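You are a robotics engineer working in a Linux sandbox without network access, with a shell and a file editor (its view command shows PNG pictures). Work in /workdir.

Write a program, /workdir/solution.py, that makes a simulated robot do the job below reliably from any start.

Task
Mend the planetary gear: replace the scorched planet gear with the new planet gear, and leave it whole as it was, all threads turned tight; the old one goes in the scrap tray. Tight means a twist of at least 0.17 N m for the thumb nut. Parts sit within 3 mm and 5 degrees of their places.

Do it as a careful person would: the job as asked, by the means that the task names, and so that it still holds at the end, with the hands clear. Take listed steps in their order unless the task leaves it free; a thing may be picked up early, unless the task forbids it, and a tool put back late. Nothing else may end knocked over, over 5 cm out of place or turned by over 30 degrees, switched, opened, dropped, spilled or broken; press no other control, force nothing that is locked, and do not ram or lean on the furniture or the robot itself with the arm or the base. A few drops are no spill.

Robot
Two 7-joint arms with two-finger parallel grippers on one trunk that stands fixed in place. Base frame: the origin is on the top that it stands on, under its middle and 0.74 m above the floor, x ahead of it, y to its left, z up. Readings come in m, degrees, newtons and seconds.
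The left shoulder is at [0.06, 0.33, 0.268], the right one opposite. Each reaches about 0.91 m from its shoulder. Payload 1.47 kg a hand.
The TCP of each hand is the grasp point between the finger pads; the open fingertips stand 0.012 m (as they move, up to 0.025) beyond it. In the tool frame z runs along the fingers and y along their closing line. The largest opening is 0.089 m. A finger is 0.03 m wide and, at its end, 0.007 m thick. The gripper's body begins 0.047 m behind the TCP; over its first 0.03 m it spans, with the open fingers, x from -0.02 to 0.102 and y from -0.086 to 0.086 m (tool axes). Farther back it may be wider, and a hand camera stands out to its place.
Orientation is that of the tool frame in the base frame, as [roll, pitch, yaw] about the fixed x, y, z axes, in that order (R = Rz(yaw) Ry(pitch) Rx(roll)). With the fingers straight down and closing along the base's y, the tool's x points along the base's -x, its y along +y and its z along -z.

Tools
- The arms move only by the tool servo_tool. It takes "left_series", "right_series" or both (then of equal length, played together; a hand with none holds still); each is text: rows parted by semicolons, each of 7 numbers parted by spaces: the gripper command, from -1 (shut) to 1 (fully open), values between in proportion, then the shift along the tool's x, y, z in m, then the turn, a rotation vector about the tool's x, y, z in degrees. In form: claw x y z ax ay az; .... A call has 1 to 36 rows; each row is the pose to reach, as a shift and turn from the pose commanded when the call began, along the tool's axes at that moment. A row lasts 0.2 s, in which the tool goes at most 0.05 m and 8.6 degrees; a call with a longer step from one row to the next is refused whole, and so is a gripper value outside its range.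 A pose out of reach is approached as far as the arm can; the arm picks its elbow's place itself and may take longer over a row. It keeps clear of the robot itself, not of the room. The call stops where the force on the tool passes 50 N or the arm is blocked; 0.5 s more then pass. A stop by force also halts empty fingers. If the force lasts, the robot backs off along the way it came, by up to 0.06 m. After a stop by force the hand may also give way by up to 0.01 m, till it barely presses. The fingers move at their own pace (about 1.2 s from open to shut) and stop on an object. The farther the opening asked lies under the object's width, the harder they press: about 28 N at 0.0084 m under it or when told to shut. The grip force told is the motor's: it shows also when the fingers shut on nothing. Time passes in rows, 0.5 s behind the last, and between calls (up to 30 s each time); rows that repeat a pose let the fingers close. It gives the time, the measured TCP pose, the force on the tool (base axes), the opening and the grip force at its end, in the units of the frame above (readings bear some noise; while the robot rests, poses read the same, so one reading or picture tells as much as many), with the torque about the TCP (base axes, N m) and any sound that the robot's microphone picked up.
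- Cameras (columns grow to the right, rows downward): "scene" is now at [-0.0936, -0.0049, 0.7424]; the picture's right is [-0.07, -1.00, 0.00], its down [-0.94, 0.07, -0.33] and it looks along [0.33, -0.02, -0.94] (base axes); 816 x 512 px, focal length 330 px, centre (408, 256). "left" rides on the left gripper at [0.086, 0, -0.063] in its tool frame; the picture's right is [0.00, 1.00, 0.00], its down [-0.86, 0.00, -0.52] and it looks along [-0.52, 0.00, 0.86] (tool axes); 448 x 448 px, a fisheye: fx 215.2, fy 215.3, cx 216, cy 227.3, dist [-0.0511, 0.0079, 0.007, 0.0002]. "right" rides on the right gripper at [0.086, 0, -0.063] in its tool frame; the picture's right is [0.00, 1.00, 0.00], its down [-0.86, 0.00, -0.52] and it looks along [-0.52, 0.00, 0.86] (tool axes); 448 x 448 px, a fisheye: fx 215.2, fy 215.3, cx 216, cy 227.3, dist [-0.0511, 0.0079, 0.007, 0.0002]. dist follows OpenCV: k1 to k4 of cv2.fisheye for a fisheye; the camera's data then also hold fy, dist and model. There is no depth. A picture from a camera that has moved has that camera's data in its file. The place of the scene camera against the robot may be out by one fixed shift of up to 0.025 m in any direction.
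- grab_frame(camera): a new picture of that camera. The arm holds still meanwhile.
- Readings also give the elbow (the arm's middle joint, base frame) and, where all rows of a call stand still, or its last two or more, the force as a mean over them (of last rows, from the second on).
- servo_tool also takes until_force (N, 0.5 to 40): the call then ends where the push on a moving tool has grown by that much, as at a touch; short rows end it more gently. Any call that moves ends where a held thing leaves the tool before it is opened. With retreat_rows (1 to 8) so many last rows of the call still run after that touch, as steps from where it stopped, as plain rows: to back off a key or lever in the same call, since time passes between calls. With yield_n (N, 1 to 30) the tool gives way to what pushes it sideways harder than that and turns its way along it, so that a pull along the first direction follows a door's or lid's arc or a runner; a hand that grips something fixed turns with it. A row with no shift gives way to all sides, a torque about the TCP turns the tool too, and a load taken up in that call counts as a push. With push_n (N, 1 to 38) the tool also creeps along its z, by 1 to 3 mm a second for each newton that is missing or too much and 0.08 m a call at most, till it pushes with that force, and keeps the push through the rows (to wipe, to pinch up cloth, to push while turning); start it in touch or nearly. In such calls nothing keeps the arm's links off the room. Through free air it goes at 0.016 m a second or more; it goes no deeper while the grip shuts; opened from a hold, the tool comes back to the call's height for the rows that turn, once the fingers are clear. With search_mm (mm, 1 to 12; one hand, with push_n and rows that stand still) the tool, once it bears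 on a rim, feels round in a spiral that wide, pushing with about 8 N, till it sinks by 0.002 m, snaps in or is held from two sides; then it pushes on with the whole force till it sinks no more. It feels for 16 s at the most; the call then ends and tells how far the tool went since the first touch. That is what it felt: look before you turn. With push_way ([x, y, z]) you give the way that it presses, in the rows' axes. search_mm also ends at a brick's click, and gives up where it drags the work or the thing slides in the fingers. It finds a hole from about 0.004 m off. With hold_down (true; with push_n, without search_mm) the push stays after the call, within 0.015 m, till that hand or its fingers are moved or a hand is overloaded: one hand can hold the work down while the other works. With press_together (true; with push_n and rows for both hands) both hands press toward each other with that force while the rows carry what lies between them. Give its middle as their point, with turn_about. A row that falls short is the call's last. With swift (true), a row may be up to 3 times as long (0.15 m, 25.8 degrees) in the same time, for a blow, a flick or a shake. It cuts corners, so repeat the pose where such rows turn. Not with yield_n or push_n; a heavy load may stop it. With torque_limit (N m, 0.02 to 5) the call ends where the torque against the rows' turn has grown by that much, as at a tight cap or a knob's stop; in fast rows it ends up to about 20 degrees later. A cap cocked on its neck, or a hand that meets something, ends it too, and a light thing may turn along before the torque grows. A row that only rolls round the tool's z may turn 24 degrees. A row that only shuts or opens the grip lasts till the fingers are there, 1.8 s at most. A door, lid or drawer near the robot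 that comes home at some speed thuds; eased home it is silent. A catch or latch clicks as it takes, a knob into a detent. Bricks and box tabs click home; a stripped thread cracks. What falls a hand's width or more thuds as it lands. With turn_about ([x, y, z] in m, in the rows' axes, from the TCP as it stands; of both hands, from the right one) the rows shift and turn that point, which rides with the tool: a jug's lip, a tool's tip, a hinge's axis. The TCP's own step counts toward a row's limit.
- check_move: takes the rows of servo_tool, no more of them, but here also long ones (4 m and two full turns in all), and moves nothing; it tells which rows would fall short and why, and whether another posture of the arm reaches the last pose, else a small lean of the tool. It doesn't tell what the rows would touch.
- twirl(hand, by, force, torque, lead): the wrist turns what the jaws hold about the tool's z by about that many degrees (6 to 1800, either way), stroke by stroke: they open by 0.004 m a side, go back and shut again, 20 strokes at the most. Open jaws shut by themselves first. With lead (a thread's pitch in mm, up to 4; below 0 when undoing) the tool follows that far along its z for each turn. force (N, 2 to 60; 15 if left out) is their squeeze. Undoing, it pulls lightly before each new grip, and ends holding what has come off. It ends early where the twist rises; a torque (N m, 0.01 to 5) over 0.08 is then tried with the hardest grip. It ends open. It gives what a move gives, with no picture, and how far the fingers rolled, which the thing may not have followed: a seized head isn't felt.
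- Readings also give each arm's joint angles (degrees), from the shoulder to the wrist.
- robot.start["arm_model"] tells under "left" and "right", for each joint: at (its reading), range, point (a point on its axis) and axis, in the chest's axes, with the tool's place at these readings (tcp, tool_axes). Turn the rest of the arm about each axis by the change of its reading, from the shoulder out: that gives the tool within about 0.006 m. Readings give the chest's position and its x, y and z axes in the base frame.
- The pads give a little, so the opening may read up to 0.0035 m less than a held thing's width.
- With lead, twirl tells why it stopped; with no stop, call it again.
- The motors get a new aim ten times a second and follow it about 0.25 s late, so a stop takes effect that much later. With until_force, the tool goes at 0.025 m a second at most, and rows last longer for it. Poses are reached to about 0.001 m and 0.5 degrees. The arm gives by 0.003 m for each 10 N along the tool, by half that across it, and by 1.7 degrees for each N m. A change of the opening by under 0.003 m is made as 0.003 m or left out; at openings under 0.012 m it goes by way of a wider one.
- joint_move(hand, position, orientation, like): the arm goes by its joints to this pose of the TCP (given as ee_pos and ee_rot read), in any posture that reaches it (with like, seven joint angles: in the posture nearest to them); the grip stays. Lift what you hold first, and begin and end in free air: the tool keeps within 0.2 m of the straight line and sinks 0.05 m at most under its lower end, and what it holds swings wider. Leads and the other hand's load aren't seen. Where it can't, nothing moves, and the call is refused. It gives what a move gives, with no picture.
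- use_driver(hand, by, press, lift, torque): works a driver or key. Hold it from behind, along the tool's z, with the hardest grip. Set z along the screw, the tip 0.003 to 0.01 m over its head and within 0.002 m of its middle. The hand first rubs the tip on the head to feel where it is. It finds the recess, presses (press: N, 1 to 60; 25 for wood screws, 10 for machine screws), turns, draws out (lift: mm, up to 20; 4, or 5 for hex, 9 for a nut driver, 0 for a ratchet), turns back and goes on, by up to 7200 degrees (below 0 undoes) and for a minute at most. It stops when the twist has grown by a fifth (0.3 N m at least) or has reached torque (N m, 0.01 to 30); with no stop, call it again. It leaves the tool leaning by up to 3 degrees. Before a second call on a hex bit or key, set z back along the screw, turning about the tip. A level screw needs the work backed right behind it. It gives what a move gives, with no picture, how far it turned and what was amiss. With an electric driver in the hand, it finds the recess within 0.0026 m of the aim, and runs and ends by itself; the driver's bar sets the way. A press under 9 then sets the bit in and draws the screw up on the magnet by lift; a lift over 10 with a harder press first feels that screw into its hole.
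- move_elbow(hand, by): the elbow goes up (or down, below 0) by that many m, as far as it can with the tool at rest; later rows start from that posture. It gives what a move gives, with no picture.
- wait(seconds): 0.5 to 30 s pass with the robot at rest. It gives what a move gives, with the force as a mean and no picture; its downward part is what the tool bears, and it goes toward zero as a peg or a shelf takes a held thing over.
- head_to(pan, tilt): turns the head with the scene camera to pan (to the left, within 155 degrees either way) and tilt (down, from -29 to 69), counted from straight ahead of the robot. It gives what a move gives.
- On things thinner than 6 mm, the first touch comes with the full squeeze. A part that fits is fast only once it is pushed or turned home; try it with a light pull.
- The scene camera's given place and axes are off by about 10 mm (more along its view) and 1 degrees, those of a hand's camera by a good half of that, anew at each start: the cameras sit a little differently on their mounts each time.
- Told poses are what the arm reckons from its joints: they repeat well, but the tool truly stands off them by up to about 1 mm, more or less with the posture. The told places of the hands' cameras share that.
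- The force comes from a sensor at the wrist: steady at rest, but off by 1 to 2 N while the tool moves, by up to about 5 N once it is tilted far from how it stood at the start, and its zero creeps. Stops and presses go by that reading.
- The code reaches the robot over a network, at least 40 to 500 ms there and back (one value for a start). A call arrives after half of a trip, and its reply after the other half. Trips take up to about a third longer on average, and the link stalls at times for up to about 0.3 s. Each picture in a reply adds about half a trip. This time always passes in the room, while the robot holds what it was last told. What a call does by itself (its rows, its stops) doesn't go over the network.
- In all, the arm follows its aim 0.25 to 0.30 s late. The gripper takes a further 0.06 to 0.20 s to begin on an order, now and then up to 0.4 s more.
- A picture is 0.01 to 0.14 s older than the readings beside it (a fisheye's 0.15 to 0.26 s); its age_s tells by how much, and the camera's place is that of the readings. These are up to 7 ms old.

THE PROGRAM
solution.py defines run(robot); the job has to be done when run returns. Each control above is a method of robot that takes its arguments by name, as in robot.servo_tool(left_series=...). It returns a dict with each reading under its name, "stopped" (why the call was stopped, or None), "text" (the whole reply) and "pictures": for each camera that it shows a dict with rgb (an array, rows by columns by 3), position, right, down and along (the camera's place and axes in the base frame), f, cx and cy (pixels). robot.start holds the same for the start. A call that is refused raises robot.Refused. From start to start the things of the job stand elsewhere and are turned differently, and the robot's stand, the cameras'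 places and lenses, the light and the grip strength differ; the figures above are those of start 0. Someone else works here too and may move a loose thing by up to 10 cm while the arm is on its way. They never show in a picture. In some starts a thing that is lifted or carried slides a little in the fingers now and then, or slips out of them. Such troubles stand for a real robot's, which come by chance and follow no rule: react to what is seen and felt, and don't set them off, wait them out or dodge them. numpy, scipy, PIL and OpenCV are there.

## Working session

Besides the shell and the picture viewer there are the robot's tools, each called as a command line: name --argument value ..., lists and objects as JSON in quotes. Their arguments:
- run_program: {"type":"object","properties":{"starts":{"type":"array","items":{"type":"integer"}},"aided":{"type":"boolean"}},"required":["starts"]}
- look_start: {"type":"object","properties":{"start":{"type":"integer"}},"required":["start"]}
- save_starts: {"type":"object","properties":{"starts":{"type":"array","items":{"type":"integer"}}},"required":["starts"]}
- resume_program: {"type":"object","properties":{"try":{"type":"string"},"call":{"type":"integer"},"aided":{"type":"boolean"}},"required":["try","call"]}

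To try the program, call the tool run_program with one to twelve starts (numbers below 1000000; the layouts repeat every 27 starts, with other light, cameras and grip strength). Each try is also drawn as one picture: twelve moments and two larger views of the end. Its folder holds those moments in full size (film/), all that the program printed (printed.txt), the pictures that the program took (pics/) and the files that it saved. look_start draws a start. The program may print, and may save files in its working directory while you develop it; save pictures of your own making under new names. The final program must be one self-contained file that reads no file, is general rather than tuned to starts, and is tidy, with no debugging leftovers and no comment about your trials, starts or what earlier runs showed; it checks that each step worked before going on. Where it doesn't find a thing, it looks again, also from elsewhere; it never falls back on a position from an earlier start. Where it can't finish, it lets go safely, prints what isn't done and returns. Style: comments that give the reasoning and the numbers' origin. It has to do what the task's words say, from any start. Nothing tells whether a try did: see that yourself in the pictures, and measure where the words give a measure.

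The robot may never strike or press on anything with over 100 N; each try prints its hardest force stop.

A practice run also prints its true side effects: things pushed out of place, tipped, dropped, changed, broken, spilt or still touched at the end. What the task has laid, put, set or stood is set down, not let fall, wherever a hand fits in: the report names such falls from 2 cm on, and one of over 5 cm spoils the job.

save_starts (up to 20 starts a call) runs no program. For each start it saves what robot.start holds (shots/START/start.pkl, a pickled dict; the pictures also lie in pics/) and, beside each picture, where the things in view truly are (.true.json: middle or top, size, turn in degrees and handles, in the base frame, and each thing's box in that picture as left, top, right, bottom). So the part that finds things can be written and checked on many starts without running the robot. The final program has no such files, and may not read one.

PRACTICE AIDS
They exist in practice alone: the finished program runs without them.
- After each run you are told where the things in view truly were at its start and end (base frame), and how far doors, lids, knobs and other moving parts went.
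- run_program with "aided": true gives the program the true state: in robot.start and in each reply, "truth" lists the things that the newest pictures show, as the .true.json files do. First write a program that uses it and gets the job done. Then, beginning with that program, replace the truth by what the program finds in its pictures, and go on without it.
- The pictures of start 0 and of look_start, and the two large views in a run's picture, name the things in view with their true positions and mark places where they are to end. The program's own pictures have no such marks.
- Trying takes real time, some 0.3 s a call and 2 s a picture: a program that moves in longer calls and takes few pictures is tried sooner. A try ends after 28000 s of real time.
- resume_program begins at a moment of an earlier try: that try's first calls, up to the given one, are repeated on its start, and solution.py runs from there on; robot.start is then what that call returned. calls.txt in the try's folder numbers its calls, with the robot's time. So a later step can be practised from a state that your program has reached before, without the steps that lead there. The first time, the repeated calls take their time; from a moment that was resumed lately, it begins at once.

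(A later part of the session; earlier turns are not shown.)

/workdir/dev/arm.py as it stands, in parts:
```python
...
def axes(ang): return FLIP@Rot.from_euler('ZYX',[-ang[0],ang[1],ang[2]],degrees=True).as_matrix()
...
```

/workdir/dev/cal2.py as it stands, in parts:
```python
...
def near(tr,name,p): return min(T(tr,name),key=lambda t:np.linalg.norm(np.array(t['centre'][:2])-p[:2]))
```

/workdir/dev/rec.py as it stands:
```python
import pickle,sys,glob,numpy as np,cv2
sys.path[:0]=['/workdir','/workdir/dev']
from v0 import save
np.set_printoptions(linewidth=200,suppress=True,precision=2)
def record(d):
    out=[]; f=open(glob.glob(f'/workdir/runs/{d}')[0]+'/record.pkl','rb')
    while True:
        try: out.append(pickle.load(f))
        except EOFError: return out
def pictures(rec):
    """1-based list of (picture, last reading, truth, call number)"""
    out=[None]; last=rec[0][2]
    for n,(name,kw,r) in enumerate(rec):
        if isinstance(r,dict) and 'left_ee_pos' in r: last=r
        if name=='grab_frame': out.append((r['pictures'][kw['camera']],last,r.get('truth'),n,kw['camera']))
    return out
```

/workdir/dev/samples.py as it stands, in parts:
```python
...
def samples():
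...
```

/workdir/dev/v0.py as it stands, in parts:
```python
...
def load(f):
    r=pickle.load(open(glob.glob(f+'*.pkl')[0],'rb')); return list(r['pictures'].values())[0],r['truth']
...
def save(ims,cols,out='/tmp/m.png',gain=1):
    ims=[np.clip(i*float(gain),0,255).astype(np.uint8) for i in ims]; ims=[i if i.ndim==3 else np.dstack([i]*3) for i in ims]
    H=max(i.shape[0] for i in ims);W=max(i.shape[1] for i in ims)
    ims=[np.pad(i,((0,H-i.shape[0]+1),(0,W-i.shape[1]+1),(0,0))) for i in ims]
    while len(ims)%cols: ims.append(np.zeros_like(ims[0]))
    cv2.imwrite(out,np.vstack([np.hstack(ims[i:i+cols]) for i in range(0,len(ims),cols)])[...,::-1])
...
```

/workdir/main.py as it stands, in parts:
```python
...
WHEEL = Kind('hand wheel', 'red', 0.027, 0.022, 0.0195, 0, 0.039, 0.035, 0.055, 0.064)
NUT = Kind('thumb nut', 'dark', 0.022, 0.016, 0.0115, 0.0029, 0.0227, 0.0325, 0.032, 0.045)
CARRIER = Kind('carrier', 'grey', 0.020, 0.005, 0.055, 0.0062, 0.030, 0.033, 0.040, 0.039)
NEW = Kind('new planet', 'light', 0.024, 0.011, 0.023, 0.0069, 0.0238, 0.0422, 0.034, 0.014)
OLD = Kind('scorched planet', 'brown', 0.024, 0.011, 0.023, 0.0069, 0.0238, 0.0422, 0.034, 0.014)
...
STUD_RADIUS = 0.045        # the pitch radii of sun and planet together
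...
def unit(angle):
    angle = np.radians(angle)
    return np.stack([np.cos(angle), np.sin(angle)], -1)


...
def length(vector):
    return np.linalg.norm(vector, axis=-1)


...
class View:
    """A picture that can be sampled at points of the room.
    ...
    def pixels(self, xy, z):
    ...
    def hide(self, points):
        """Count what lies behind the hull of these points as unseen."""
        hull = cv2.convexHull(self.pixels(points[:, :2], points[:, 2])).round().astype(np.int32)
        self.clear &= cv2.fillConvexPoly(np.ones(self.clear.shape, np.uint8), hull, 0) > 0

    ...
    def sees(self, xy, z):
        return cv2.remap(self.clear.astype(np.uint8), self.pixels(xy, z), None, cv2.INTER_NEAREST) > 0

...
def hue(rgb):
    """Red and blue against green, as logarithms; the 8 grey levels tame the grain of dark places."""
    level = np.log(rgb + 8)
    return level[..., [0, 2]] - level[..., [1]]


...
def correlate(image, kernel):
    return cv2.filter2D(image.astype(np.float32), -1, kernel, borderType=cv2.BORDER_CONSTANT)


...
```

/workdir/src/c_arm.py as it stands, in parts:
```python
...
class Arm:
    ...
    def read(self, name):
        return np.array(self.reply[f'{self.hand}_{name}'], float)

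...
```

View /tmp/m.png

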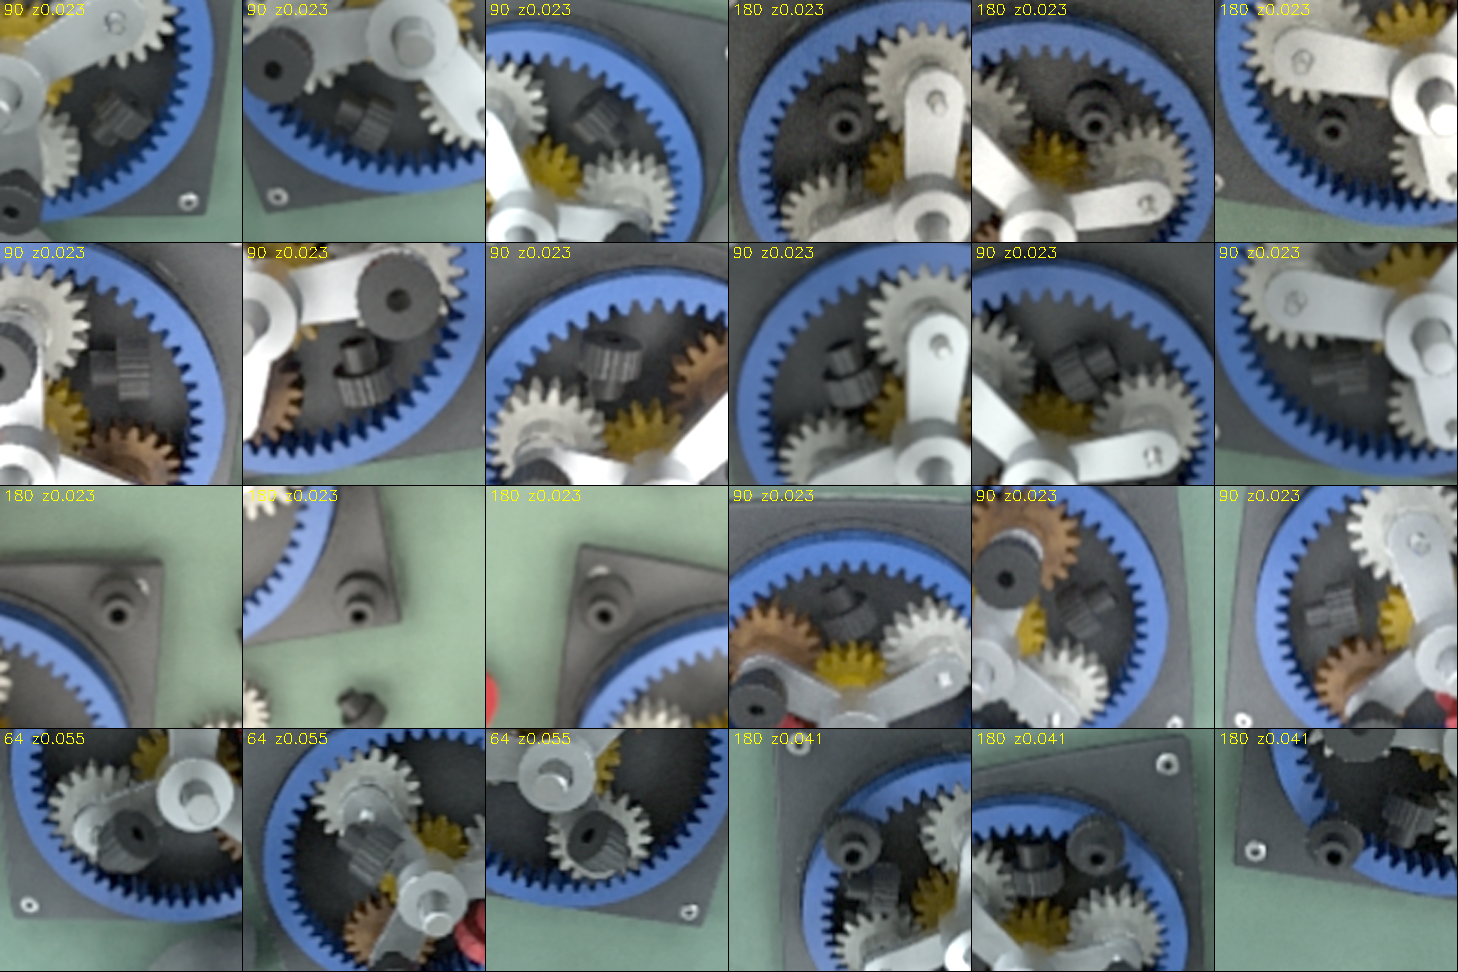

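```bash
cd /workdir && cat > dev/fallen.py <<'E'
import sys,time; sys.path.insert(0,'/workdir/dev')
from rec import *
from main import *
from scipy.optimize import differential_evolution
STACK={WHEEL:((0.010,0,0.015),(0.0195,0.015,0.027)),NUT:((0.0063,0,0.010),(0.0114,0.010,0.022)),
       NEW:((0.0225,0,0.012),(0.012,0.012,0.024)),OLD:((0.0225,0,0.012),(0.012,0.012,0.024)),CARRIER:((0.015,0,0.020),)}
KINDS={k.name:k for k in STACK}
def mkview(s,pic,last):
    h=s['hand']; place=np.array(last[h+'_ee_pos']); axes=Rotation.from_euler('xyz',last[h+'_ee_rot'],degrees=True).as_matrix()
    st=s['start']; a0=Rotation.from_euler('xyz',st[h+'_ee_rot'],degrees=True).as_matrix()
    lens=(st['pictures'][h]['position']-np.array(st[h+'_ee_pos']))@a0
    view=View(dict(pic,position=place+axes@lens),s['mount'],s['mat']); half=last[h+'_finger_gap']/2
    for side in (-1,1):
        finger=[(x,side*y,z) for x in(-.02,.02) for z,sp in((.027,.012),(-.04,.05)) for y in(half-.002,half+sp)]
        view.hide(place+np.array(finger)@axes.T)
    view.clear[310:]=False
    return view
def classify(view,rgb,seen):
    tint = hue(rgb) - view.mat
    red, blue = tint[..., 0], tint[..., 1]
    mat = seen & (length(tint) < 0.12)
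    light = rgb[..., 1] / (np.median(rgb[..., 1][mat]) if mat.any() else view.rgb.mean())
    grey = ~mat & (length(tint - [0.24, 0.15]) < 0.22)
    return {'seen': seen, 'mat': mat, 'grey': grey,'dark': grey & (light < 1.05), 'light': grey & (light > 1.05),
            'red': (red > 0.55) & (blue > 0),'brown': (red > 0.45) & (red < 1.1) & (blue < 0) & (blue > -0.7)}
def evidence(view,kind):
    rgb=cv2.GaussianBlur(view.rgb,(0,0),1)
    m=classify(view,rgb,view.clear)
    e=m[kind.colour].astype(np.float32)
    if kind.colour in('light','grey'): e=m['light']*0.6+m['grey']*0.4
    return ((e-0.5)*view.clear).astype(np.float32)
def rim(r,z,at=(0,0)): return np.c_[at+r*unit(np.arange(0,360,20)),np.full(18,z)]
def solid(kind):
    pieces=[np.r_[rim(r,a),rim(r,b)] for r,a,b in STACK[kind]]
    if kind is CARRIER:
        pieces+=[np.r_[tuple(rim(0.01,z,at)[::2] for z in(0,0.005) for at in((0,0),STUD_RADIUS*unit(120*k)))] for k in range(3)]
    return np.array(pieces)-[0,0,kind.height/2]
def orient(p): return Rotation.from_rotvec([-p[4],p[3],0],degrees=True)*Rotation.from_euler('z',p[5] if len(p)>5 else 0,degrees=True)
def fit_solid(views,kind,near,reach):
    pieces=solid(kind); bore=rim(kind.bore,kind.height/2)
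    crops=[]
    for v in views:
        e=evidence(v,kind); u=v.pixels(near[:2],near[2]); half=int(215*(kind.radius*1.3+reach+0.005)/length(near-v.place))+4
        if not v.clear[int(np.clip(u[1],0,447)),int(np.clip(u[0],0,447))]: continue
        crops.append((v,u-half,cv2.getRectSubPix(e,(2*half+1,)*2,tuple(map(float,u)))))
    K=cv2.getStructuringElement(cv2.MORPH_ELLIPSE,(9,9))
    def cost(p):
        R=orient(p).as_matrix(); pts=pieces@R.T+p[:3]; total=0
        for v,corner,e in crops:
            uv=((v.pixels(pts[...,:2],pts[...,2])-corner)*8).astype(np.int32)
            sil=np.zeros(e.shape,np.uint8)
            for piece in uv: cv2.fillConvexPoly(sil,cv2.convexHull(piece),1,shift=3)
            total+=cv2.mean(e,sil)[0]-cv2.mean(e,cv2.dilate(sil,K)-sil)[0]
        return -total/len(crops)
    T=180 if kind in(NUT,WHEEL) else 65
    b=[(c-reach,c+reach) for c in near]+[(-T,T)]*2+([(0,120)] if kind is CARRIER else [])
    r=differential_evolution(cost,b,popsize=12,maxiter=50,seed=0,polish=False,tol=0.002)
    return r.x[:3],orient(r.x),-r.fun,crops
def draw(views,kind,c,R):
    out=[]
    for v in views:
        u=v.pixels(c[:2],c[2]); half=int(215*(kind.radius+0.016)/length(c-v.place)); k=150/(2*half+1)
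        im=cv2.resize(cv2.getRectSubPix(v.picture['rgb'],(2*half+1,)*2,tuple(map(float,u))),(150,150),interpolation=cv2.INTER_CUBIC)
        im=(255*(im/255.)**0.7).astype(np.uint8)
        pts=solid(kind)@R.as_matrix().T+c
        for piece in (v.pixels(pts[...,:2],pts[...,2])-u+half+0.5)*k-0.5: cv2.polylines(im,[cv2.convexHull(piece.round().astype(np.int32))],True,(255,255,0),1)
        out.append(im)
    return out
if __name__=='__main__':
    S=pickle.load(open('/tmp/samples.pkl','rb')); name=sys.argv[1]; ims=[]
    rng=np.random.default_rng(0)
    for s in [s for s in S if s['name']==name and len(s['pics'])>3][int(sys.argv[2]):int(sys.argv[3])]:
        kind=KINDS[name]; views=[mkview(s,*p) for p in s['pics'][1:]]; t0=time.time()
        c,R,score,_=fit_solid(views,kind,s['t'][:3]+rng.uniform(-.004,.004,3),0.025 if kind is CARRIER else 0.008)
        tilt=np.degrees(np.arccos(R.as_matrix()[2,2]))
        print('r%3d z%2d tilt%3d | err'%(length(s['t'][:2]-s['centre'])*1e3,s['t'][2]*1e3,s['t'][3]),np.round((c-s['t'][:3])*1e3,1),'tilt %3d score %.2f %.1fs'%(tilt,score,time.time()-t0))
        ims+=draw(views[:3],kind,c,R)
    save(ims,9)
E
(python dev/fallen.py 'hand wheel' 0 16 > /tmp/a.txt & python dev/fallen.py 'thumb nut' 0 27 > /tmp/b.txt; wait); cat /tmp/a.txt; echo; cat /tmp/b.txt
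```

```text
r  0 z79 tilt  0 | err [-0.3  0.7  1.2] tilt   5 score 0.81 3.8s
r178 z14 tilt180 | err [0.3 0.3 1.7] tilt 174 score 0.94 3.4s
r 49 z34 tilt107 | err [-4.1 -1.3  8.2] tilt 168 score 0.78 2.1s
r154 z20 tilt 90 | err [0.2 1.1 0.3] tilt  87 score 0.87 2.3s
r 45 z30 tilt 65 | err [-3.8  1.1  7.3] tilt 162 score 0.74 1.8s
r  5 z85 tilt 24 | err [ 0.5 -0.5  0.3] tilt  19 score 0.82 2.3s
r 39 z31 tilt 77 | err [-1.6 -2.  -2.9] tilt  38 score 0.72 3.4s
r  2 z85 tilt 16 | err [-1.4 -1.1 -0.3] tilt   3 score 0.82 3.4s
r197 z17 tilt 58 | err [-0.1  0.4  8. ] tilt 154 score 0.77 1.9s
r 44 z34 tilt141 | err [-0.2 -0.3  7.2] tilt 177 score 0.81 1.8s
r 45 z34 tilt110 | err [ 0.8 -0.3  3. ] tilt 119 score 0.70 1.6s
r  0 z79 tilt  0 | err [ 0.7 -0.3  1.4] tilt   1 score 0.81 2.5s
r 75 z44 tilt  0 | err [-0.1 -0.4  0.1] tilt   3 score 0.76 3.6s
r199 z17 tilt 58 | err [ 1.   0.2 -1.4] tilt  52 score 0.77 3.3s
r 46 z33 tilt145 | err [ 2.2 -1.3  5.6] tilt 145 score 0.79 3.3s
r 66 z49 tilt 98 | err [-2.6  2.6  8.3] tilt 172 score 0.77 2.2s

r 45 z62 tilt  0 | err [-1.  -2.6 -2.2] tilt 163 score 0.35 2.9s
r 49 z23 tilt 90 | err [-2.7 -2.7 -2.2] tilt  86 score 0.29 3.0s
r 44 z62 tilt  0 | err [0.2 0.3 8.3] tilt 179 score 0.45 1.9s
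r128 z11 tilt180 | err [0.9 0.8 0. ] tilt 159 score 0.78 2.0s
r154 z11 tilt 90 | err [ 3.4 -0.5  1.2] tilt  68 score 0.71 1.5s
r403 z11 tilt 90 | err [-1.9  0.4 -1.4] tilt  77 score 0.76 1.6s
r191 z10 tilt 64 | err [-1.6 -0.7 -6.9] tilt  16 score 0.77 1.4s
r 52 z23 tilt 90 | err [-7.4 -5.7  1.1] tilt 100 score 0.44 2.0s
r 42 z23 tilt180 | err [ 8.9 -1.1 -1.2] tilt  59 score 0.36 1.6s
r 46 z62 tilt  0 | err [0.4 1.  8.8] tilt 177 score 0.49 1.8s
r115 z10 tilt 64 | err [-1.1  0.8  0.2] tilt  64 score 0.69 1.3s
r 42 z23 tilt 90 | err [-4.5 -7.7  0.7] tilt  57 score 0.37 2.1s
r222 z11 tilt 90 | err [-0.6 -0.8  6.8] tilt 179 score 0.75 2.8s
r 45 z23 tilt 90 | err [-9.1  3.4  1.9] tilt 130 score 0.27 1.8s
r168 z11 tilt 90 | err [-1.1  0.2  0.9] tilt 103 score 0.76 1.6s
r282 z11 tilt 90 | err [ 0.3  0.6 -0.1] tilt  95 score 0.78 2.7s
r 31 z45 tilt137 | err [-0.   0.5 -0.3] tilt 138 score 0.61 2.2s
r 40 z23 tilt 90 | err [-7.  -3.6 -2.2] tilt  67 score 0.26 2.1s
r163 z11 tilt180 | err [-0.2 -0.3  1.1] tilt 160 score 0.86 1.6s
r 62 z41 tilt169 | err [1.4 1.2 2.8] tilt 158 score 0.64 2.0s
r145 z11 tilt180 | err [-0.8 -0.3 -1.6] tilt 159 score 0.79 2.0s
r109 z11 tilt 90 | err [ 0.9 -1.6  7. ] tilt 170 score 0.56 1.9s
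r105 z23 tilt180 | err [ 5.6 -4.5 -9. ] tilt 138 score 0.38 1.7s
r 67 z41 tilt180 | err [0.5 0.5 2.8] tilt 165 score 0.61 1.7s
r 46 z23 tilt 90 | err [ 6.3 11.5 -0.7] tilt  68 score 0.45 1.5s
r 45 z62 tilt  0 | err [ 0.5 -0.3  7.5] tilt 173 score 0.54 1.7s
r152 z11 tilt180 | err [ 0.5  0.5 -1.6] tilt 161 score 0.77 2.1s
```

```bash
cd /workdir && python - <<'E'
s=open('dev/fallen.py').read()
a=s.index('def fit_solid'); b=s.index('def draw')
s=s[:a]+'''def fit_solid(views,kind,near,reach,grounded=False):
    pieces=solid(kind); crops=[]; N=48
    shifts=np.stack(np.meshgrid(*[np.linspace(-reach,reach,15)]*3),-1).reshape(-1,15,3)
    for v in views:
        u=v.pixels(near[:2],near[2]); zoom=N/(215*(kind.radius+0.008+1.5*reach)/length(near-v.place))
        if not v.sees(near[None,None,:2],near[2]).all(): continue
        at=lambda p,v=v,u=u,zoom=zoom:((v.pixels(p[...,:2],p[...,2])-u)*zoom+N).astype(np.float32)
        e=cv2.warpAffine(evidence(v,kind),np.array([[zoom,0,N-zoom*u[0]],[0,zoom,N-zoom*u[1]]]),(2*N+1,)*2)
        crops.append((at,e,at(near+shifts)))
    B=int(BAND*N/(kind.radius+0.008+1.5*reach))
    K=cv2.getStructuringElement(cv2.MORPH_ELLIPSE,(2*B+1,)*2)
    def rate(R):
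        pts=pieces@R.as_matrix().T+near; total=0
        for at,e,moved in crops:
            sil=np.zeros(e.shape,np.uint8)
            for piece in at(pts): cv2.fillConvexPoly(sil,cv2.convexHull((piece*8).astype(np.int32)),1,shift=3)
            band=cv2.dilate(sil,K)-sil
            total=total+cv2.remap(correlate(e,(sil/sil.sum()-band/band.sum()).astype(np.float32)),moved,None,cv2.INTER_LINEAR)
        low=pts[...,2].min()+shifts[...,2]
        total=total/len(crops)-20*(abs(low) if grounded else np.maximum(-low,0))
        k=total.argmax(); return total.flat[k],near+shifts.reshape(-1,3)[k],R
    return rate
BAND=0.003
def search(views,kind,near,grounded):
    T=180 if kind in(NUT,WHEEL) else 60
    Rs=[Rotation.from_euler('ZYZ',[az,t,turn-az],degrees=True) for t in range(0,T+1,20) for az in np.linspace(0,360,1+int(18*math.sin(math.radians(t))),endpoint=False) for turn in (range(0,120,15) if kind is CARRIER else [0])]
    score,c,R=max(map(fit_solid(views,kind,near,0.025 if kind is CARRIER else 0.01,grounded),Rs),key=lambda r:r[0])
    for step in (10,5,3):
        Rs=[Rotation.from_rotvec(np.array([a,b,z])*step,degrees=True)*R for a in(-1,0,1) for b in(-1,0,1) for z in (-1,0,1)]
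        score,c,R=max(map(fit_solid(views,kind,c,0.005,grounded),Rs),key=lambda r:r[0])
    return c,R,score
'''+s[b:]
s=s.replace("c,R,score,_=fit_solid(views,kind,s['t'][:3]+rng.uniform(-.004,.004,3),0.025 if kind is CARRIER else 0.008)","c,R,score=search(views,kind,s['t'][:3]+rng.uniform(-.004,.004,3),abs(s['t'][:2]-s['centre']).max()>0.1)")
open('dev/fallen.py','w').write(s)
E
(python dev/fallen.py 'hand wheel' 0 16 > /tmp/a.txt & python dev/fallen.py 'thumb nut' 0 47 > /tmp/b.txt; wait); cat /tmp/a.txt; echo; sort /tmp/b.txt
```

```text
r  0 z79 tilt  0 | err [-1.   1.  -0.1] tilt   9 score 0.72 1.9s
r178 z14 tilt180 | err [0.4 1.1 1.9] tilt 173 score 0.92 2.0s
r 49 z34 tilt107 | err [-4.1 -1.7 -6.1] tilt  10 score 0.76 1.7s
r154 z20 tilt 90 | err [-0.8  3.2 -4. ] tilt  21 score 0.76 1.5s
r 45 z30 tilt 65 | err [ 0.7 -0.2  1.1] tilt  50 score 0.78 1.4s
r  5 z85 tilt 24 | err [-1.9  1.5 -2.5] tilt   9 score 0.75 1.4s
r 39 z31 tilt 77 | err [-1.6 -2.  -6.6] tilt  27 score 0.67 1.5s
r  2 z85 tilt 16 | err [-3.  -1.5 -1.7] tilt   9 score 0.75 1.4s
r197 z17 tilt 58 | err [ 0.2 -0.2 -1. ] tilt  53 score 0.89 1.5s
r 44 z34 tilt141 | err [-0.4 -1.4 -7.4] tilt  10 score 0.79 1.3s
r 45 z34 tilt110 | err [-2.1 -4.5 -5.8] tilt  17 score 0.65 1.5s
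r  0 z79 tilt  0 | err [-1.1  0.2 -0.8] tilt  10 score 0.73 1.6s
r 75 z44 tilt  0 | err [-1.5 -0.5 -2.2] tilt  12 score 0.68 1.4s
r199 z17 tilt 58 | err [ 1.  -0.1 -1.4] tilt  52 score 0.74 1.4s
r 46 z33 tilt145 | err [-2.1  0.8 -8. ] tilt   9 score 0.75 1.5s
r 66 z49 tilt 98 | err [-4.7  2.1 -6.2] tilt  15 score 0.73 1.5s

r 45 z62 tilt  0 | err [ 0.4 -4.  -9.4] tilt  40 score 0.35 1.9s
r 49 z23 tilt 90 | err [-16.    8.9  -3.8] tilt 104 score 0.31 1.7s/workdir/dev/fallen.py:86: RuntimeWarning: invalid value encountered in arccos
  tilt=np.degrees(np.arccos(R.as_matrix()[2,2]))
Traceback (most recent call last):
  File "/workdir/dev/fallen.py", line 87, in <module>
    print('r%3d z%2d tilt%3d | err'%(length(s['t'][:2]-s['centre'])*1e3,s['t'][2]*1e3,s['t'][3]),np.round((c-s['t'][:3])*1e3,1),'tilt %3d score %.2f %.1fs'%(tilt,score,time.time()-t0))
                                                                                                                                ~~~~~~~~~~~~~~~~~~~~~~~~~~~^~~~~~~~~~~~~~~~~~~~~~~~~~~~
ValueError: cannot convert float NaN to integer
```

```bash
cd /workdir && wc -l src/*.py && cat src/a_head.py && cat build.sh && cat src/z_dev.py
```

```text
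  114 src/a_head.py
  320 src/b_vision.py
  215 src/c_arm.py
  503 src/d_job.py
   62 src/z_dev.py
 1214 total
"""Replace the scorched planet of a planetary gear.

The hand wheel, the three thumb nuts and the carrier come off and are stood on the mat, the
scorched planet goes into the scrap tray, and the new planet and the rest go on in reverse order.
The fits leave about 0.5 mm of play while the hand camera sits up to 10 mm off its told place, so
the camera is first calibrated on the ring gear. Every loose part is looked for afresh before it
is gripped, and every fit is checked by the height at which the part comes to rest.

Lengths are in m and angles in degrees, in the base frame. The top of the bench is z = 0.
"""
import math
from dataclasses import dataclass

import cv2
import numpy as np
from scipy import ndimage
from scipy.optimize import least_squares
from scipy.spatial.transform import Rotation


@dataclass(frozen=True)
class Kind:
    """The measures of one kind of part; heights count from its foot."""
    name: str
    colour: str     # the mask of View.masks that shows it
    height: float   # of its top face
    waist: float    # height of its widest outline
    radius: float   # of that outline
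    bore: float     # radius of the hole in its top face, 0 where there is none
    width: float    # across the place where the fingers take it
    hang: float     # TCP height for the grip: the fingertips end 0.025 below, clear of what is wider
    opening: float  # of the fingers on their way down round it
    seat: float     # height of its foot in the assembled gear


WHEEL = Kind('hand wheel', 'red', 0.027, 0.022, 0.0195, 0, 0.039, 0.035, 0.055, 0.064)
NUT = Kind('thumb nut', 'dark', 0.022, 0.016, 0.0115, 0.0029, 0.0227, 0.0325, 0.032, 0.045)
CARRIER = Kind('carrier', 'grey', 0.020, 0.005, 0.055, 0.0062, 0.030, 0.033, 0.040, 0.039)
NEW = Kind('new planet', 'light', 0.024, 0.011, 0.023, 0.0069, 0.0238, 0.0422, 0.034, 0.014)
OLD = Kind('scorched planet', 'brown', 0.024, 0.011, 0.023, 0.0069, 0.0238, 0.0422, 0.034, 0.014)

# The gear has module 2.5 mm, with 18 teeth on sun and planets and so 54 on the ring.
TEETH, RING_TEETH = 18, 54
STUD_RADIUS = 0.045        # the pitch radii of sun and planet together
RING_PITCH_RADIUS = 0.0675
RING_RADIUS = 0.0792       # the outer edge of its blue top face, as pictures show it
RING_TOP = 0.030
TOOTH_TOP = 0.012          # above a planet's foot
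STUD_TOP = 0.0535
SHAFT_TOP = 0.076
LEAD = 0.001               # M6, right-handed
TRAY_HALF = np.array([0.060, 0.0475])
TRAY_RIM, TRAY_FLOOR = 0.024, 0.004

TRAVEL = 0.125             # TCP height at which the longest load clears the shaft by 7 mm
GIVE = 0.0003              # of the arm along the tool, for each newton
SHUT = 0.0
WIDE = 0.089
UP = np.array([0, 0, 1., 0, 0, 0])
TURN = np.array([0, 0, 0, 1., 0, 0])


class Trouble(Exception):
    """A step did not work out."""


class OutOfReach(Trouble):
    """The arm at work can't get there; the other one may."""


class Slipped(Trouble):
    """The part has left the fingers."""


def wrap(angle, period=360):
    return (angle + period / 2) % period - period / 2


def unit(angle):
    angle = np.radians(angle)
    return np.stack([np.cos(angle), np.sin(angle)], -1)


def azimuth(vector):
    return math.degrees(math.atan2(vector[1], vector[0]))


def turned(xy, angle):
    c, s = unit(angle)
    return xy @ np.array([[c, s], [-s, c]])


def length(vector):
    return np.linalg.norm(vector, axis=-1)


def grid(centre, half, step):
    """The points of a square patch, as an array of rows by columns by 2."""
    ticks = np.arange(-round(half / step), round(half / step) + 1) * step
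    return np.stack(np.meshgrid(centre[0] + ticks, centre[1] + ticks, indexing='ij'), -1)


def pose(xy, z, yaw, pitch=0, lean=0):
    """A tool pose. With no pitch and lean the fingers point down; yaw is the camera's side."""
    return np.array([xy[0], xy[1], z, yaw, pitch, lean], float)


FINGERS_DOWN = np.diag([1., -1, -1])


def tool_axes(at):
    return FINGERS_DOWN @ Rotation.from_euler('ZYX', at[3:] * [-1, 1, 1], degrees=True).as_matrix()


cat src/a_head.py src/b_vision.py src/c_arm.py src/d_job.py > main.py
cat main.py src/z_dev.py > solution.py
python -c "import ast;ast.parse(open('solution.py').read())"


# ======== development recorder (not part of the final program)
import pickle, traceback
_LOG = open('log.txt', 'w', buffering=1)
_STATE = {'t': 0, 'n': 0, 'pic': 0}


def _fmt(v):
    if isinstance(v, np.ndarray):
        return '[' + ' '.join('%.4f' % x if abs(x) < 0.5 else '%.1f' % x for x in v.ravel()) + ']'
    if isinstance(v, (np.floating, float)):
        return '%.4f' % v
    if isinstance(v, (tuple, list)):
        return '(' + ', '.join(_fmt(x) for x in v) + ')'
    return str(v)[:160]


def note(*a):
    print('%4.0fs c%d p%d' % (_STATE['t'], _STATE['n'], _STATE['pic']), *map(_fmt, a), file=_LOG)


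class _Recorder:
    def __init__(self, robot):
        self._robot, self.start, self.Refused = robot, robot.start, robot.Refused
        self._file = open('record.pkl', 'wb')
        pickle.dump(('start', {}, dict(robot.start)), self._file)

    def __getattr__(self, name):
        def call(**kw):
            _STATE['n'] += 1
            try:
                r = getattr(self._robot, name)(**kw)
            except self._robot.Refused as e:
                note('REFUSED', name, str(e))
                pickle.dump((name, kw, str(e)), self._file)
                raise
            _STATE['t'] = r.get('t', _STATE['t'])
            _STATE['pic'] += name == 'grab_frame'
            pickle.dump((name, kw, dict(r)), self._file)
            self._file.flush()
            st = r.get('stopped')
            if st and 'until_force' not in kw:
                note('STOPPED', name, st)
            sound = [l for l in r['text'].split('\n') if 'sound' in l.lower() or 'hear' in l.lower()]
            if sound:
                note('SOUND', sound)
            return r
        return call


_run = run


def run(robot):
    try:
        _run(_Recorder(robot))
        note('END')
    except Exception as e:
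        note('CRASH', repr(e))
        traceback.print_exc(file=_LOG)
        print('CRASH', repr(e)[:200])
```

```bash
cd /workdir && cat src/b_vision.py
```

```text
# ---------------------------------------------------------------------------------- seeing

class View:
    """A picture that can be sampled at points of the room.

    mount corrects the told camera: a shift and a rotation vector, both in its own axes.
    mat is the mat's hue in this camera. Colours count from it, which cancels the colour cast.
    """

    def __init__(self, picture, mount=np.zeros(6), mat=None):
        self.picture, self.mat = picture, mat
        self.rgb = picture['rgb'].astype(np.float32)
        self.told_place = np.array(picture['position'], float)
        self.told_axes = np.array([picture[k] for k in ('right', 'down', 'along')], float).T
        self.place, self.axes = self.mounted(mount)
        # A fisheye's corners are black.
        self.clear = ndimage.minimum_filter(cv2.blur(self.rgb.max(-1), (5, 5)), 5) > 7

    def mounted(self, mount):
        return (self.told_place + self.told_axes @ mount[:3],
                self.told_axes @ Rotation.from_rotvec(mount[3:6]).as_matrix())

    def rays(self, xy, z):
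        """Directions to the points, in the camera's axes."""
        z = np.broadcast_to(z, xy.shape[:-1])[..., None]
        return (np.concatenate([xy, z], -1) - self.place) @ self.axes

    def pixels(self, xy, z):
        ray, picture = self.rays(xy, z), self.picture
        if picture.get('model') == 'fisheye':
            off = length(ray[..., :2]) + 1e-12
            angle = np.arctan2(off, ray[..., 2])
            scale = angle * np.polyval([*picture['dist'][::-1], 1], angle ** 2) / off
        else:
            scale = 1 / np.maximum(ray[..., 2], 1e-3)
        focal = [picture['f'], picture.get('fy', picture['f'])]
        return (ray[..., :2] * scale[..., None] * focal + [picture['cx'], picture['cy']]).astype(np.float32)

    def hide(self, points):
        """Count what lies behind the hull of these points as unseen."""
        hull = cv2.convexHull(self.pixels(points[:, :2], points[:, 2])).round().astype(np.int32)
        self.clear &= cv2.fillConvexPoly(np.ones(self.clear.shape, np.uint8), hull, 0) > 0

    def sample(self, xy, z):
        return cv2.remap(self.rgb, self.pixels(xy, z), None, cv2.INTER_CUBIC).clip(0)

    def sees(self, xy, z):
        return cv2.remap(self.clear.astype(np.uint8), self.pixels(xy, z), None, cv2.INTER_NEAREST) > 0

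    def learn_mat(self, centre):
        """Take the commonest hue round the gear's base plate (0.09 to its sides) for the mat's."""
        xy = grid(centre, 0.19, 0.003)
        hues = hue(self.sample(xy, 0))[self.sees(xy, 0) & (length(xy - centre) > 0.12)]
        trials = hues[::len(hues) // 200 + 1]
        near = length(trials[:, None] - hues) < 0.05
        self.mat = hues[near[near.sum(1).argmax()]].mean(0)

    def masks(self, xy, z):
        """What the points of a patch look like.

        Counted from the green mat, whose own hue scatters by 0.04, anything grey lies at about
        (0.24, 0.15), the brown planet at (0.7, -0.25), and red at 0.7 or more with blue above 0.
        """
        rgb, seen = cv2.GaussianBlur(self.sample(xy, z), (0, 0), 0.7), self.sees(xy, z)
        tint = hue(rgb) - self.mat
        red, blue = tint[..., 0], tint[..., 1]
        mat = seen & (length(tint) < 0.12)
        light = rgb[..., 1] / (np.median(rgb[..., 1][mat]) if mat.any() else self.rgb.mean())
        grey = ~mat & (length(tint - [0.24, 0.15]) < 0.22)
        return {'seen': seen, 'mat': mat, 'grey': grey,
                'dark': grey & (light < 1.05), 'light': grey & (light > 1.05),
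                'red': (red > 0.55) & (blue > 0),
                'brown': (red > 0.45) & (red < 1.1) & (blue < 0) & (blue > -0.7)}


def hue(rgb):
    """Red and blue against green, as logarithms; the 8 grey levels tame the grain of dark places."""
    level = np.log(rgb + 8)
    return level[..., [0, 2]] - level[..., [1]]


def blueness(rgb):
    return rgb[..., 2] - rgb[..., 0]


def redness(rgb):
    return rgb[..., 0] - rgb[..., 1]


def darkness(rgb):
    return -rgb.mean(-1)


def stencil(outline, band):
    """A kernel that gives the mean inside an outline less the mean in a band round it.

    outline holds each point's distance from it, below 0 inside.
    """
    inside, round_it = outline < 0, (outline > band[0]) & (outline < band[1])
    return (inside / inside.sum() - round_it / round_it.sum()).astype(np.float32)


def correlate(image, kernel):
    return cv2.filter2D(image.astype(np.float32), -1, kernel, borderType=cv2.BORDER_CONSTANT)


def edge_points(view, centre, z, radius, slack, signal, angles):
    """Where signal falls most steeply outward, along spokes; and how steeply."""
    step, margin = 0.0002, 10
    reach = round(slack / step) + margin
    radii = radius + np.arange(-reach, reach + 1) * step
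    spokes = unit(angles)
    profile = signal(view.sample(centre + spokes[:, None] * radii[:, None], z))
    fall = -ndimage.gaussian_filter1d(profile, 2.5, axis=1, order=1)
    rows, peak = np.arange(len(spokes)), fall[:, margin:-margin].argmax(1) + margin
    before, top, after = (fall[rows, peak + k] for k in (-1, 0, 1))
    between = np.clip(0.5 * (after - before) / (2 * top - before - after + 1e-9), -1, 1)
    return centre + spokes * (radii[peak] + step * between)[:, None], top


def fit_circle(view, centre, z, radius, signal, angles=np.arange(0, 360, 6)):
    """Centre, radius and scatter of a round edge that lies within 2 mm of the guess."""
    design = np.c_[unit(angles), np.ones(len(angles))]
    for slack in (0.002, 0.0014, 0.001):
        points, steep = edge_points(view, centre, z, radius, slack, signal, angles)
        radii, miss = length(points - centre), np.zeros(len(angles))
        for _ in range(5):
            weight = np.clip(steep / (np.median(steep) + 1e-9), 0.01, 1) / np.hypot(1, miss / 0.0003)
            fit = np.linalg.lstsq(design * weight[:, None], radii * weight, rcond=None)[0]
            miss = radii - design @ fit
        centre, radius = centre + fit[:2], max(fit[2], 0.002)
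    return centre, radius, np.median(abs(miss))


def phase(values, angles, order):
    """Azimuth of one of `order` evenly spaced peaks, and their strength against the values' spread."""
    wave = np.mean((values - values.mean()) * np.exp(1j * order * np.radians(angles)))
    return np.degrees(np.angle(wave)) / order, abs(wave) / (values.std() + 1e-9)


def round_trip(view, centre, z, radii):
    """Azimuths, and the colour there averaged over the radii."""
    angles = np.arange(0, 360, 0.5)
    return angles, view.sample(centre + unit(angles)[:, None] * np.linspace(*radii, 6)[:, None], z).mean(1)


def find_ring(view, near, within):
    """Centre and apparent radius of the blue ring gear, or None."""
    step = 0.001 if within < 0.1 else 0.002
    xy = grid(near, within + 0.1, step)
    rgb = view.sample(xy, RING_TOP)
    blue = blueness(rgb) / (rgb.mean(-1) + 20)
    radii, best = length(grid((0, 0), 0.095, step)), (0.25, None)
    # An uncalibrated camera's height is out by up to 7 %, and the ring's size with it.
    for radius in RING_RADIUS + np.arange(-0.006, 0.007, 0.003):
        score = correlate(blue, stencil(np.where(radii < radius - 0.007, 1, radii - radius), (0.002, 0.008)))
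        score[length(xy - near) > within] = 0
        if score.max() > best[0]:
            best = score.max(), (xy.reshape(-1, 2)[score.argmax()], radius)
    return best[1]


def calibrate(pictures, near):
    """The hand camera's mount and the ring's centre, from pictures of the ring at varied poses."""
    fit = np.array([0, 0, 0, 0, 0, 0, *near, RING_RADIUS])
    angles = np.arange(0, 360, 2)
    for first in (True, False, False):
        sightings = []
        for picture in pictures:
            view = View(picture, fit[:6])
            ring = find_ring(view, near, 0.03) if first else (fit[6:8], fit[8])
            if ring is None:
                continue
            points, steep = edge_points(view, ring[0], RING_TOP, ring[1], 0.003 if first else 0.0015,
                                        blueness, angles)
            # Where the ring's outer wall faces the camera, it would be taken for the top's edge.
            sheer = ((view.place[:2] - points) * unit(angles)).sum(1) < 0
            sightings.append((view, view.rays(points[sheer & (steep > 0.5 * np.percentile(steep, 70))], RING_TOP)))
        if len(sightings) < 5:
            raise Trouble('the hand camera does not see the ring gear')

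        def misses(guess):
            parts = []
            for view, rays in sightings:
                place, axes = view.mounted(guess)
                rays = rays @ axes.T
                points = place[:2] + rays[:, :2] * (RING_TOP - place[2]) / rays[:, 2:]
                parts.append((length(points - guess[6:8]) - guess[8]) / 0.0003)
            # The told spread of the mount keeps the fit from wandering where pictures say little.
            return np.concatenate(parts + [guess[:3] / 0.003, guess[3:6] / 0.005,
                                           (guess[8:] - RING_RADIUS) / 0.00005])

        fit = least_squares(misses, fit, loss='soft_l1', x_scale='jac').x
    if np.median(abs(misses(fit))) > 1.5:
        raise Trouble('the pictures of the ring gear do not agree')
    return fit[:6], fit[6:8]


def find_top(view, kind, near, foot, within=0.004):
    """The middle of a part's top face, to about 0.2 mm, or None if no such face is there."""
    z = foot + kind.height
    if kind.bore:
        step = 0.0004
        xy = grid(near, within + kind.bore + 0.004, step)
        kernel = stencil(length(grid((0, 0), kind.bore + 0.003, step)) - kind.bore, (0.0005, 0.003))
        score = correlate(-np.log(view.sample(xy, z).mean(-1) + 8), kernel)
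        score[length(xy - near) > within] = 0
        if score.max() < 0.12:
            return None
        centre, radius, scatter = fit_circle(view, xy.reshape(-1, 2)[score.argmax()], z, kind.bore, darkness)
        fits = abs(radius - kind.bore) < 0.0007 and scatter < 0.0003
    else:
        # Only the rim's far half stands against the background; the near half borders its wall.
        angles = azimuth(near - view.place[:2]) + np.arange(-100, 101, 4)
        spokes, top = unit(angles), kind.radius - 0.001
        trials = grid(near, within, 0.001).reshape(-1, 1, 2)
        inner, outer = (redness(view.sample(trials + spokes * (top + k), z)).mean(1) for k in (-0.001, 0.001))
        if (inner - outer).max() < 20:
            return None
        centre, radius, scatter = fit_circle(view, trials[(inner - outer).argmax(), 0], z, top, redness, angles)
        fits = abs(radius - top) < 0.0015 and scatter < 0.0004
    return centre if fits else None


def find_turn(view, kind, centre, foot):
    """Azimuth of a planet's tooth or of a carrier's arm; 0 for a round part; None if they lack."""
    if kind in (NEW, OLD):
        angles, rgb = round_trip(view, centre, foot + TOOTH_TOP, (0.0215, 0.024))
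        turn, strength = phase(rgb[:, 0], angles, TEETH)
    elif kind is CARRIER:
        angles, rgb = round_trip(view, centre, foot + kind.waist, (0.028, 0.038))
        turn, strength = phase(np.clip(length(hue(rgb) - view.mat), 0.06, 0.18), angles, 3)
    else:
        return 0.0
    return turn if strength > 0.25 else None


def outline(kind, xy, turn):
    """Distance from a part's widest outline, below 0 inside."""
    if kind is not CARRIER:
        return length(xy) - kind.radius
    arms = [turned(xy, -turn - 120 * k) for k in range(3)]
    return np.min([np.hypot(a[..., 0] - a[..., 0].clip(0, STUD_RADIUS), a[..., 1]) for a in arms], 0) - 0.010


def find_shapes(view, kind, near, within, foot=0.0):
    """Places that show a part's colour in its outline, the likeliest first."""
    step = 0.002
    xy = grid(near, within + kind.radius + 0.03, step)
    masks = view.masks(xy, foot + kind.waist)
    patch = grid((0, 0), kind.radius + 0.02, step)
    # The band begins 5 mm out, as the part's wall and hub reach beyond the outline when seen aslant.
    score = np.max([correlate(masks[kind.colour] & masks['seen'], stencil(outline(kind, patch, turn), (0.005, 0.016)))
                    for turn in (range(0, 120, 8) if kind is CARRIER else [0])], 0)
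    score = cv2.GaussianBlur(score, (0, 0), 1)
    # Mat all round tells a part from a picture of one in the leaflet.
    band = (length(patch) > kind.radius + 0.005) & (length(patch) < kind.radius + 0.02)
    on_mat = correlate(masks['mat'], (band / band.sum()).astype(np.float32))
    peaks = ((score == ndimage.maximum_filter(score, 11)) & (score > 0.45) & (on_mat > 0.3)
             & (length(xy - near) < within))
    return list(xy[peaks][np.argsort(-(score + on_mat)[peaks])])


def find_loose(view, kind, near, within, foot=0.0):
    """Middle and turn of each part of a kind that stands upright in view, the nearest first."""
    found = []
    for place in find_shapes(view, kind, near, within, foot):
        centre = find_top(view, kind, place, foot, 0.006)
        turn = None if centre is None else find_turn(view, kind, centre, foot)
        if turn is not None:
            found.append((centre, turn))
    return sorted(found, key=lambda part: length(part[0] - near))


def find_tray(view, near, within):
    """Middle and turn of the red tray, or None. What the hand hides counts neither way."""
    step = 0.003
    xy = grid(near, within + 0.1, step)
    masks = view.masks(xy, TRAY_RIM)
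    red = (masks['red'] - 0.5) * masks['seen']
    patch, best = grid((0, 0), 0.095, step), (0.5, None)
    for turn in range(0, 180, 4):
        score = correlate(red, stencil((abs(turned(patch, -turn)) - TRAY_HALF).max(-1), (0.002, 0.016)))
        score[length(xy - near) > within] = 0
        if score.max() > best[0]:
            best = score.max(), (xy.reshape(-1, 2)[score.argmax()], turn)
    return best[1]


def find_studs(views, centre):
    """Azimuths of the three studs, from the nuts on them; that of the scorched planet comes first."""
    angles = np.arange(0, 360, 1.0)
    # A nut's bore is a dark spot that stays on the studs' circle, at the nut's height, in every view.
    spot = 0
    for view in views:
        for radius, sign in ((0.0015, -1), (0.0055, 1)):
            points = centre + STUD_RADIUS * unit(angles)[:, None] + radius * unit(np.arange(0, 360, 30))
            spot = spot + sign * np.log(view.sample(points, NUT.seat + NUT.height).mean(-1) + 8).mean(1)
    studs = spot.reshape(3, -1).sum(0).argmax() + np.array([0., 120, 240])
    offsets = [wrap(azimuth(top - centre) - stud) for view in views for stud in studs
               if (top := find_top(view, NUT, centre + STUD_RADIUS * unit(stud), NUT.seat, 0.002)) is not None]
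    if len(offsets) < len(views):
        raise Trouble('the thumb nuts are not to be seen')
    studs += np.median(offsets)
    brown = []
    for stud in studs:
        xy = grid(centre + STUD_RADIUS * unit(stud), 0.02, 0.001)
        brown.append(np.mean([view.masks(xy, OLD.seat + TOOTH_TOP)['brown'].mean() for view in views]))
    if max(brown) < 0.08 or max(brown) < 2 * np.median(brown):
        raise Trouble('no planet looks scorched')
    return wrap(np.roll(studs, -np.argmax(brown)))


def meshing_turn(view, centre, stud):
    """Azimuth that a tooth of the planet on this stud must have to stand in a gap of the ring."""
    angles, rgb = round_trip(view, centre, RING_TOP, (RING_PITCH_RADIUS - 0.0015, RING_PITCH_RADIUS + 0.0015))
    gap = phase(-blueness(rgb), angles, RING_TEETH)[0]
    return stud + (gap - stud) * RING_TEETH / TEETH
```

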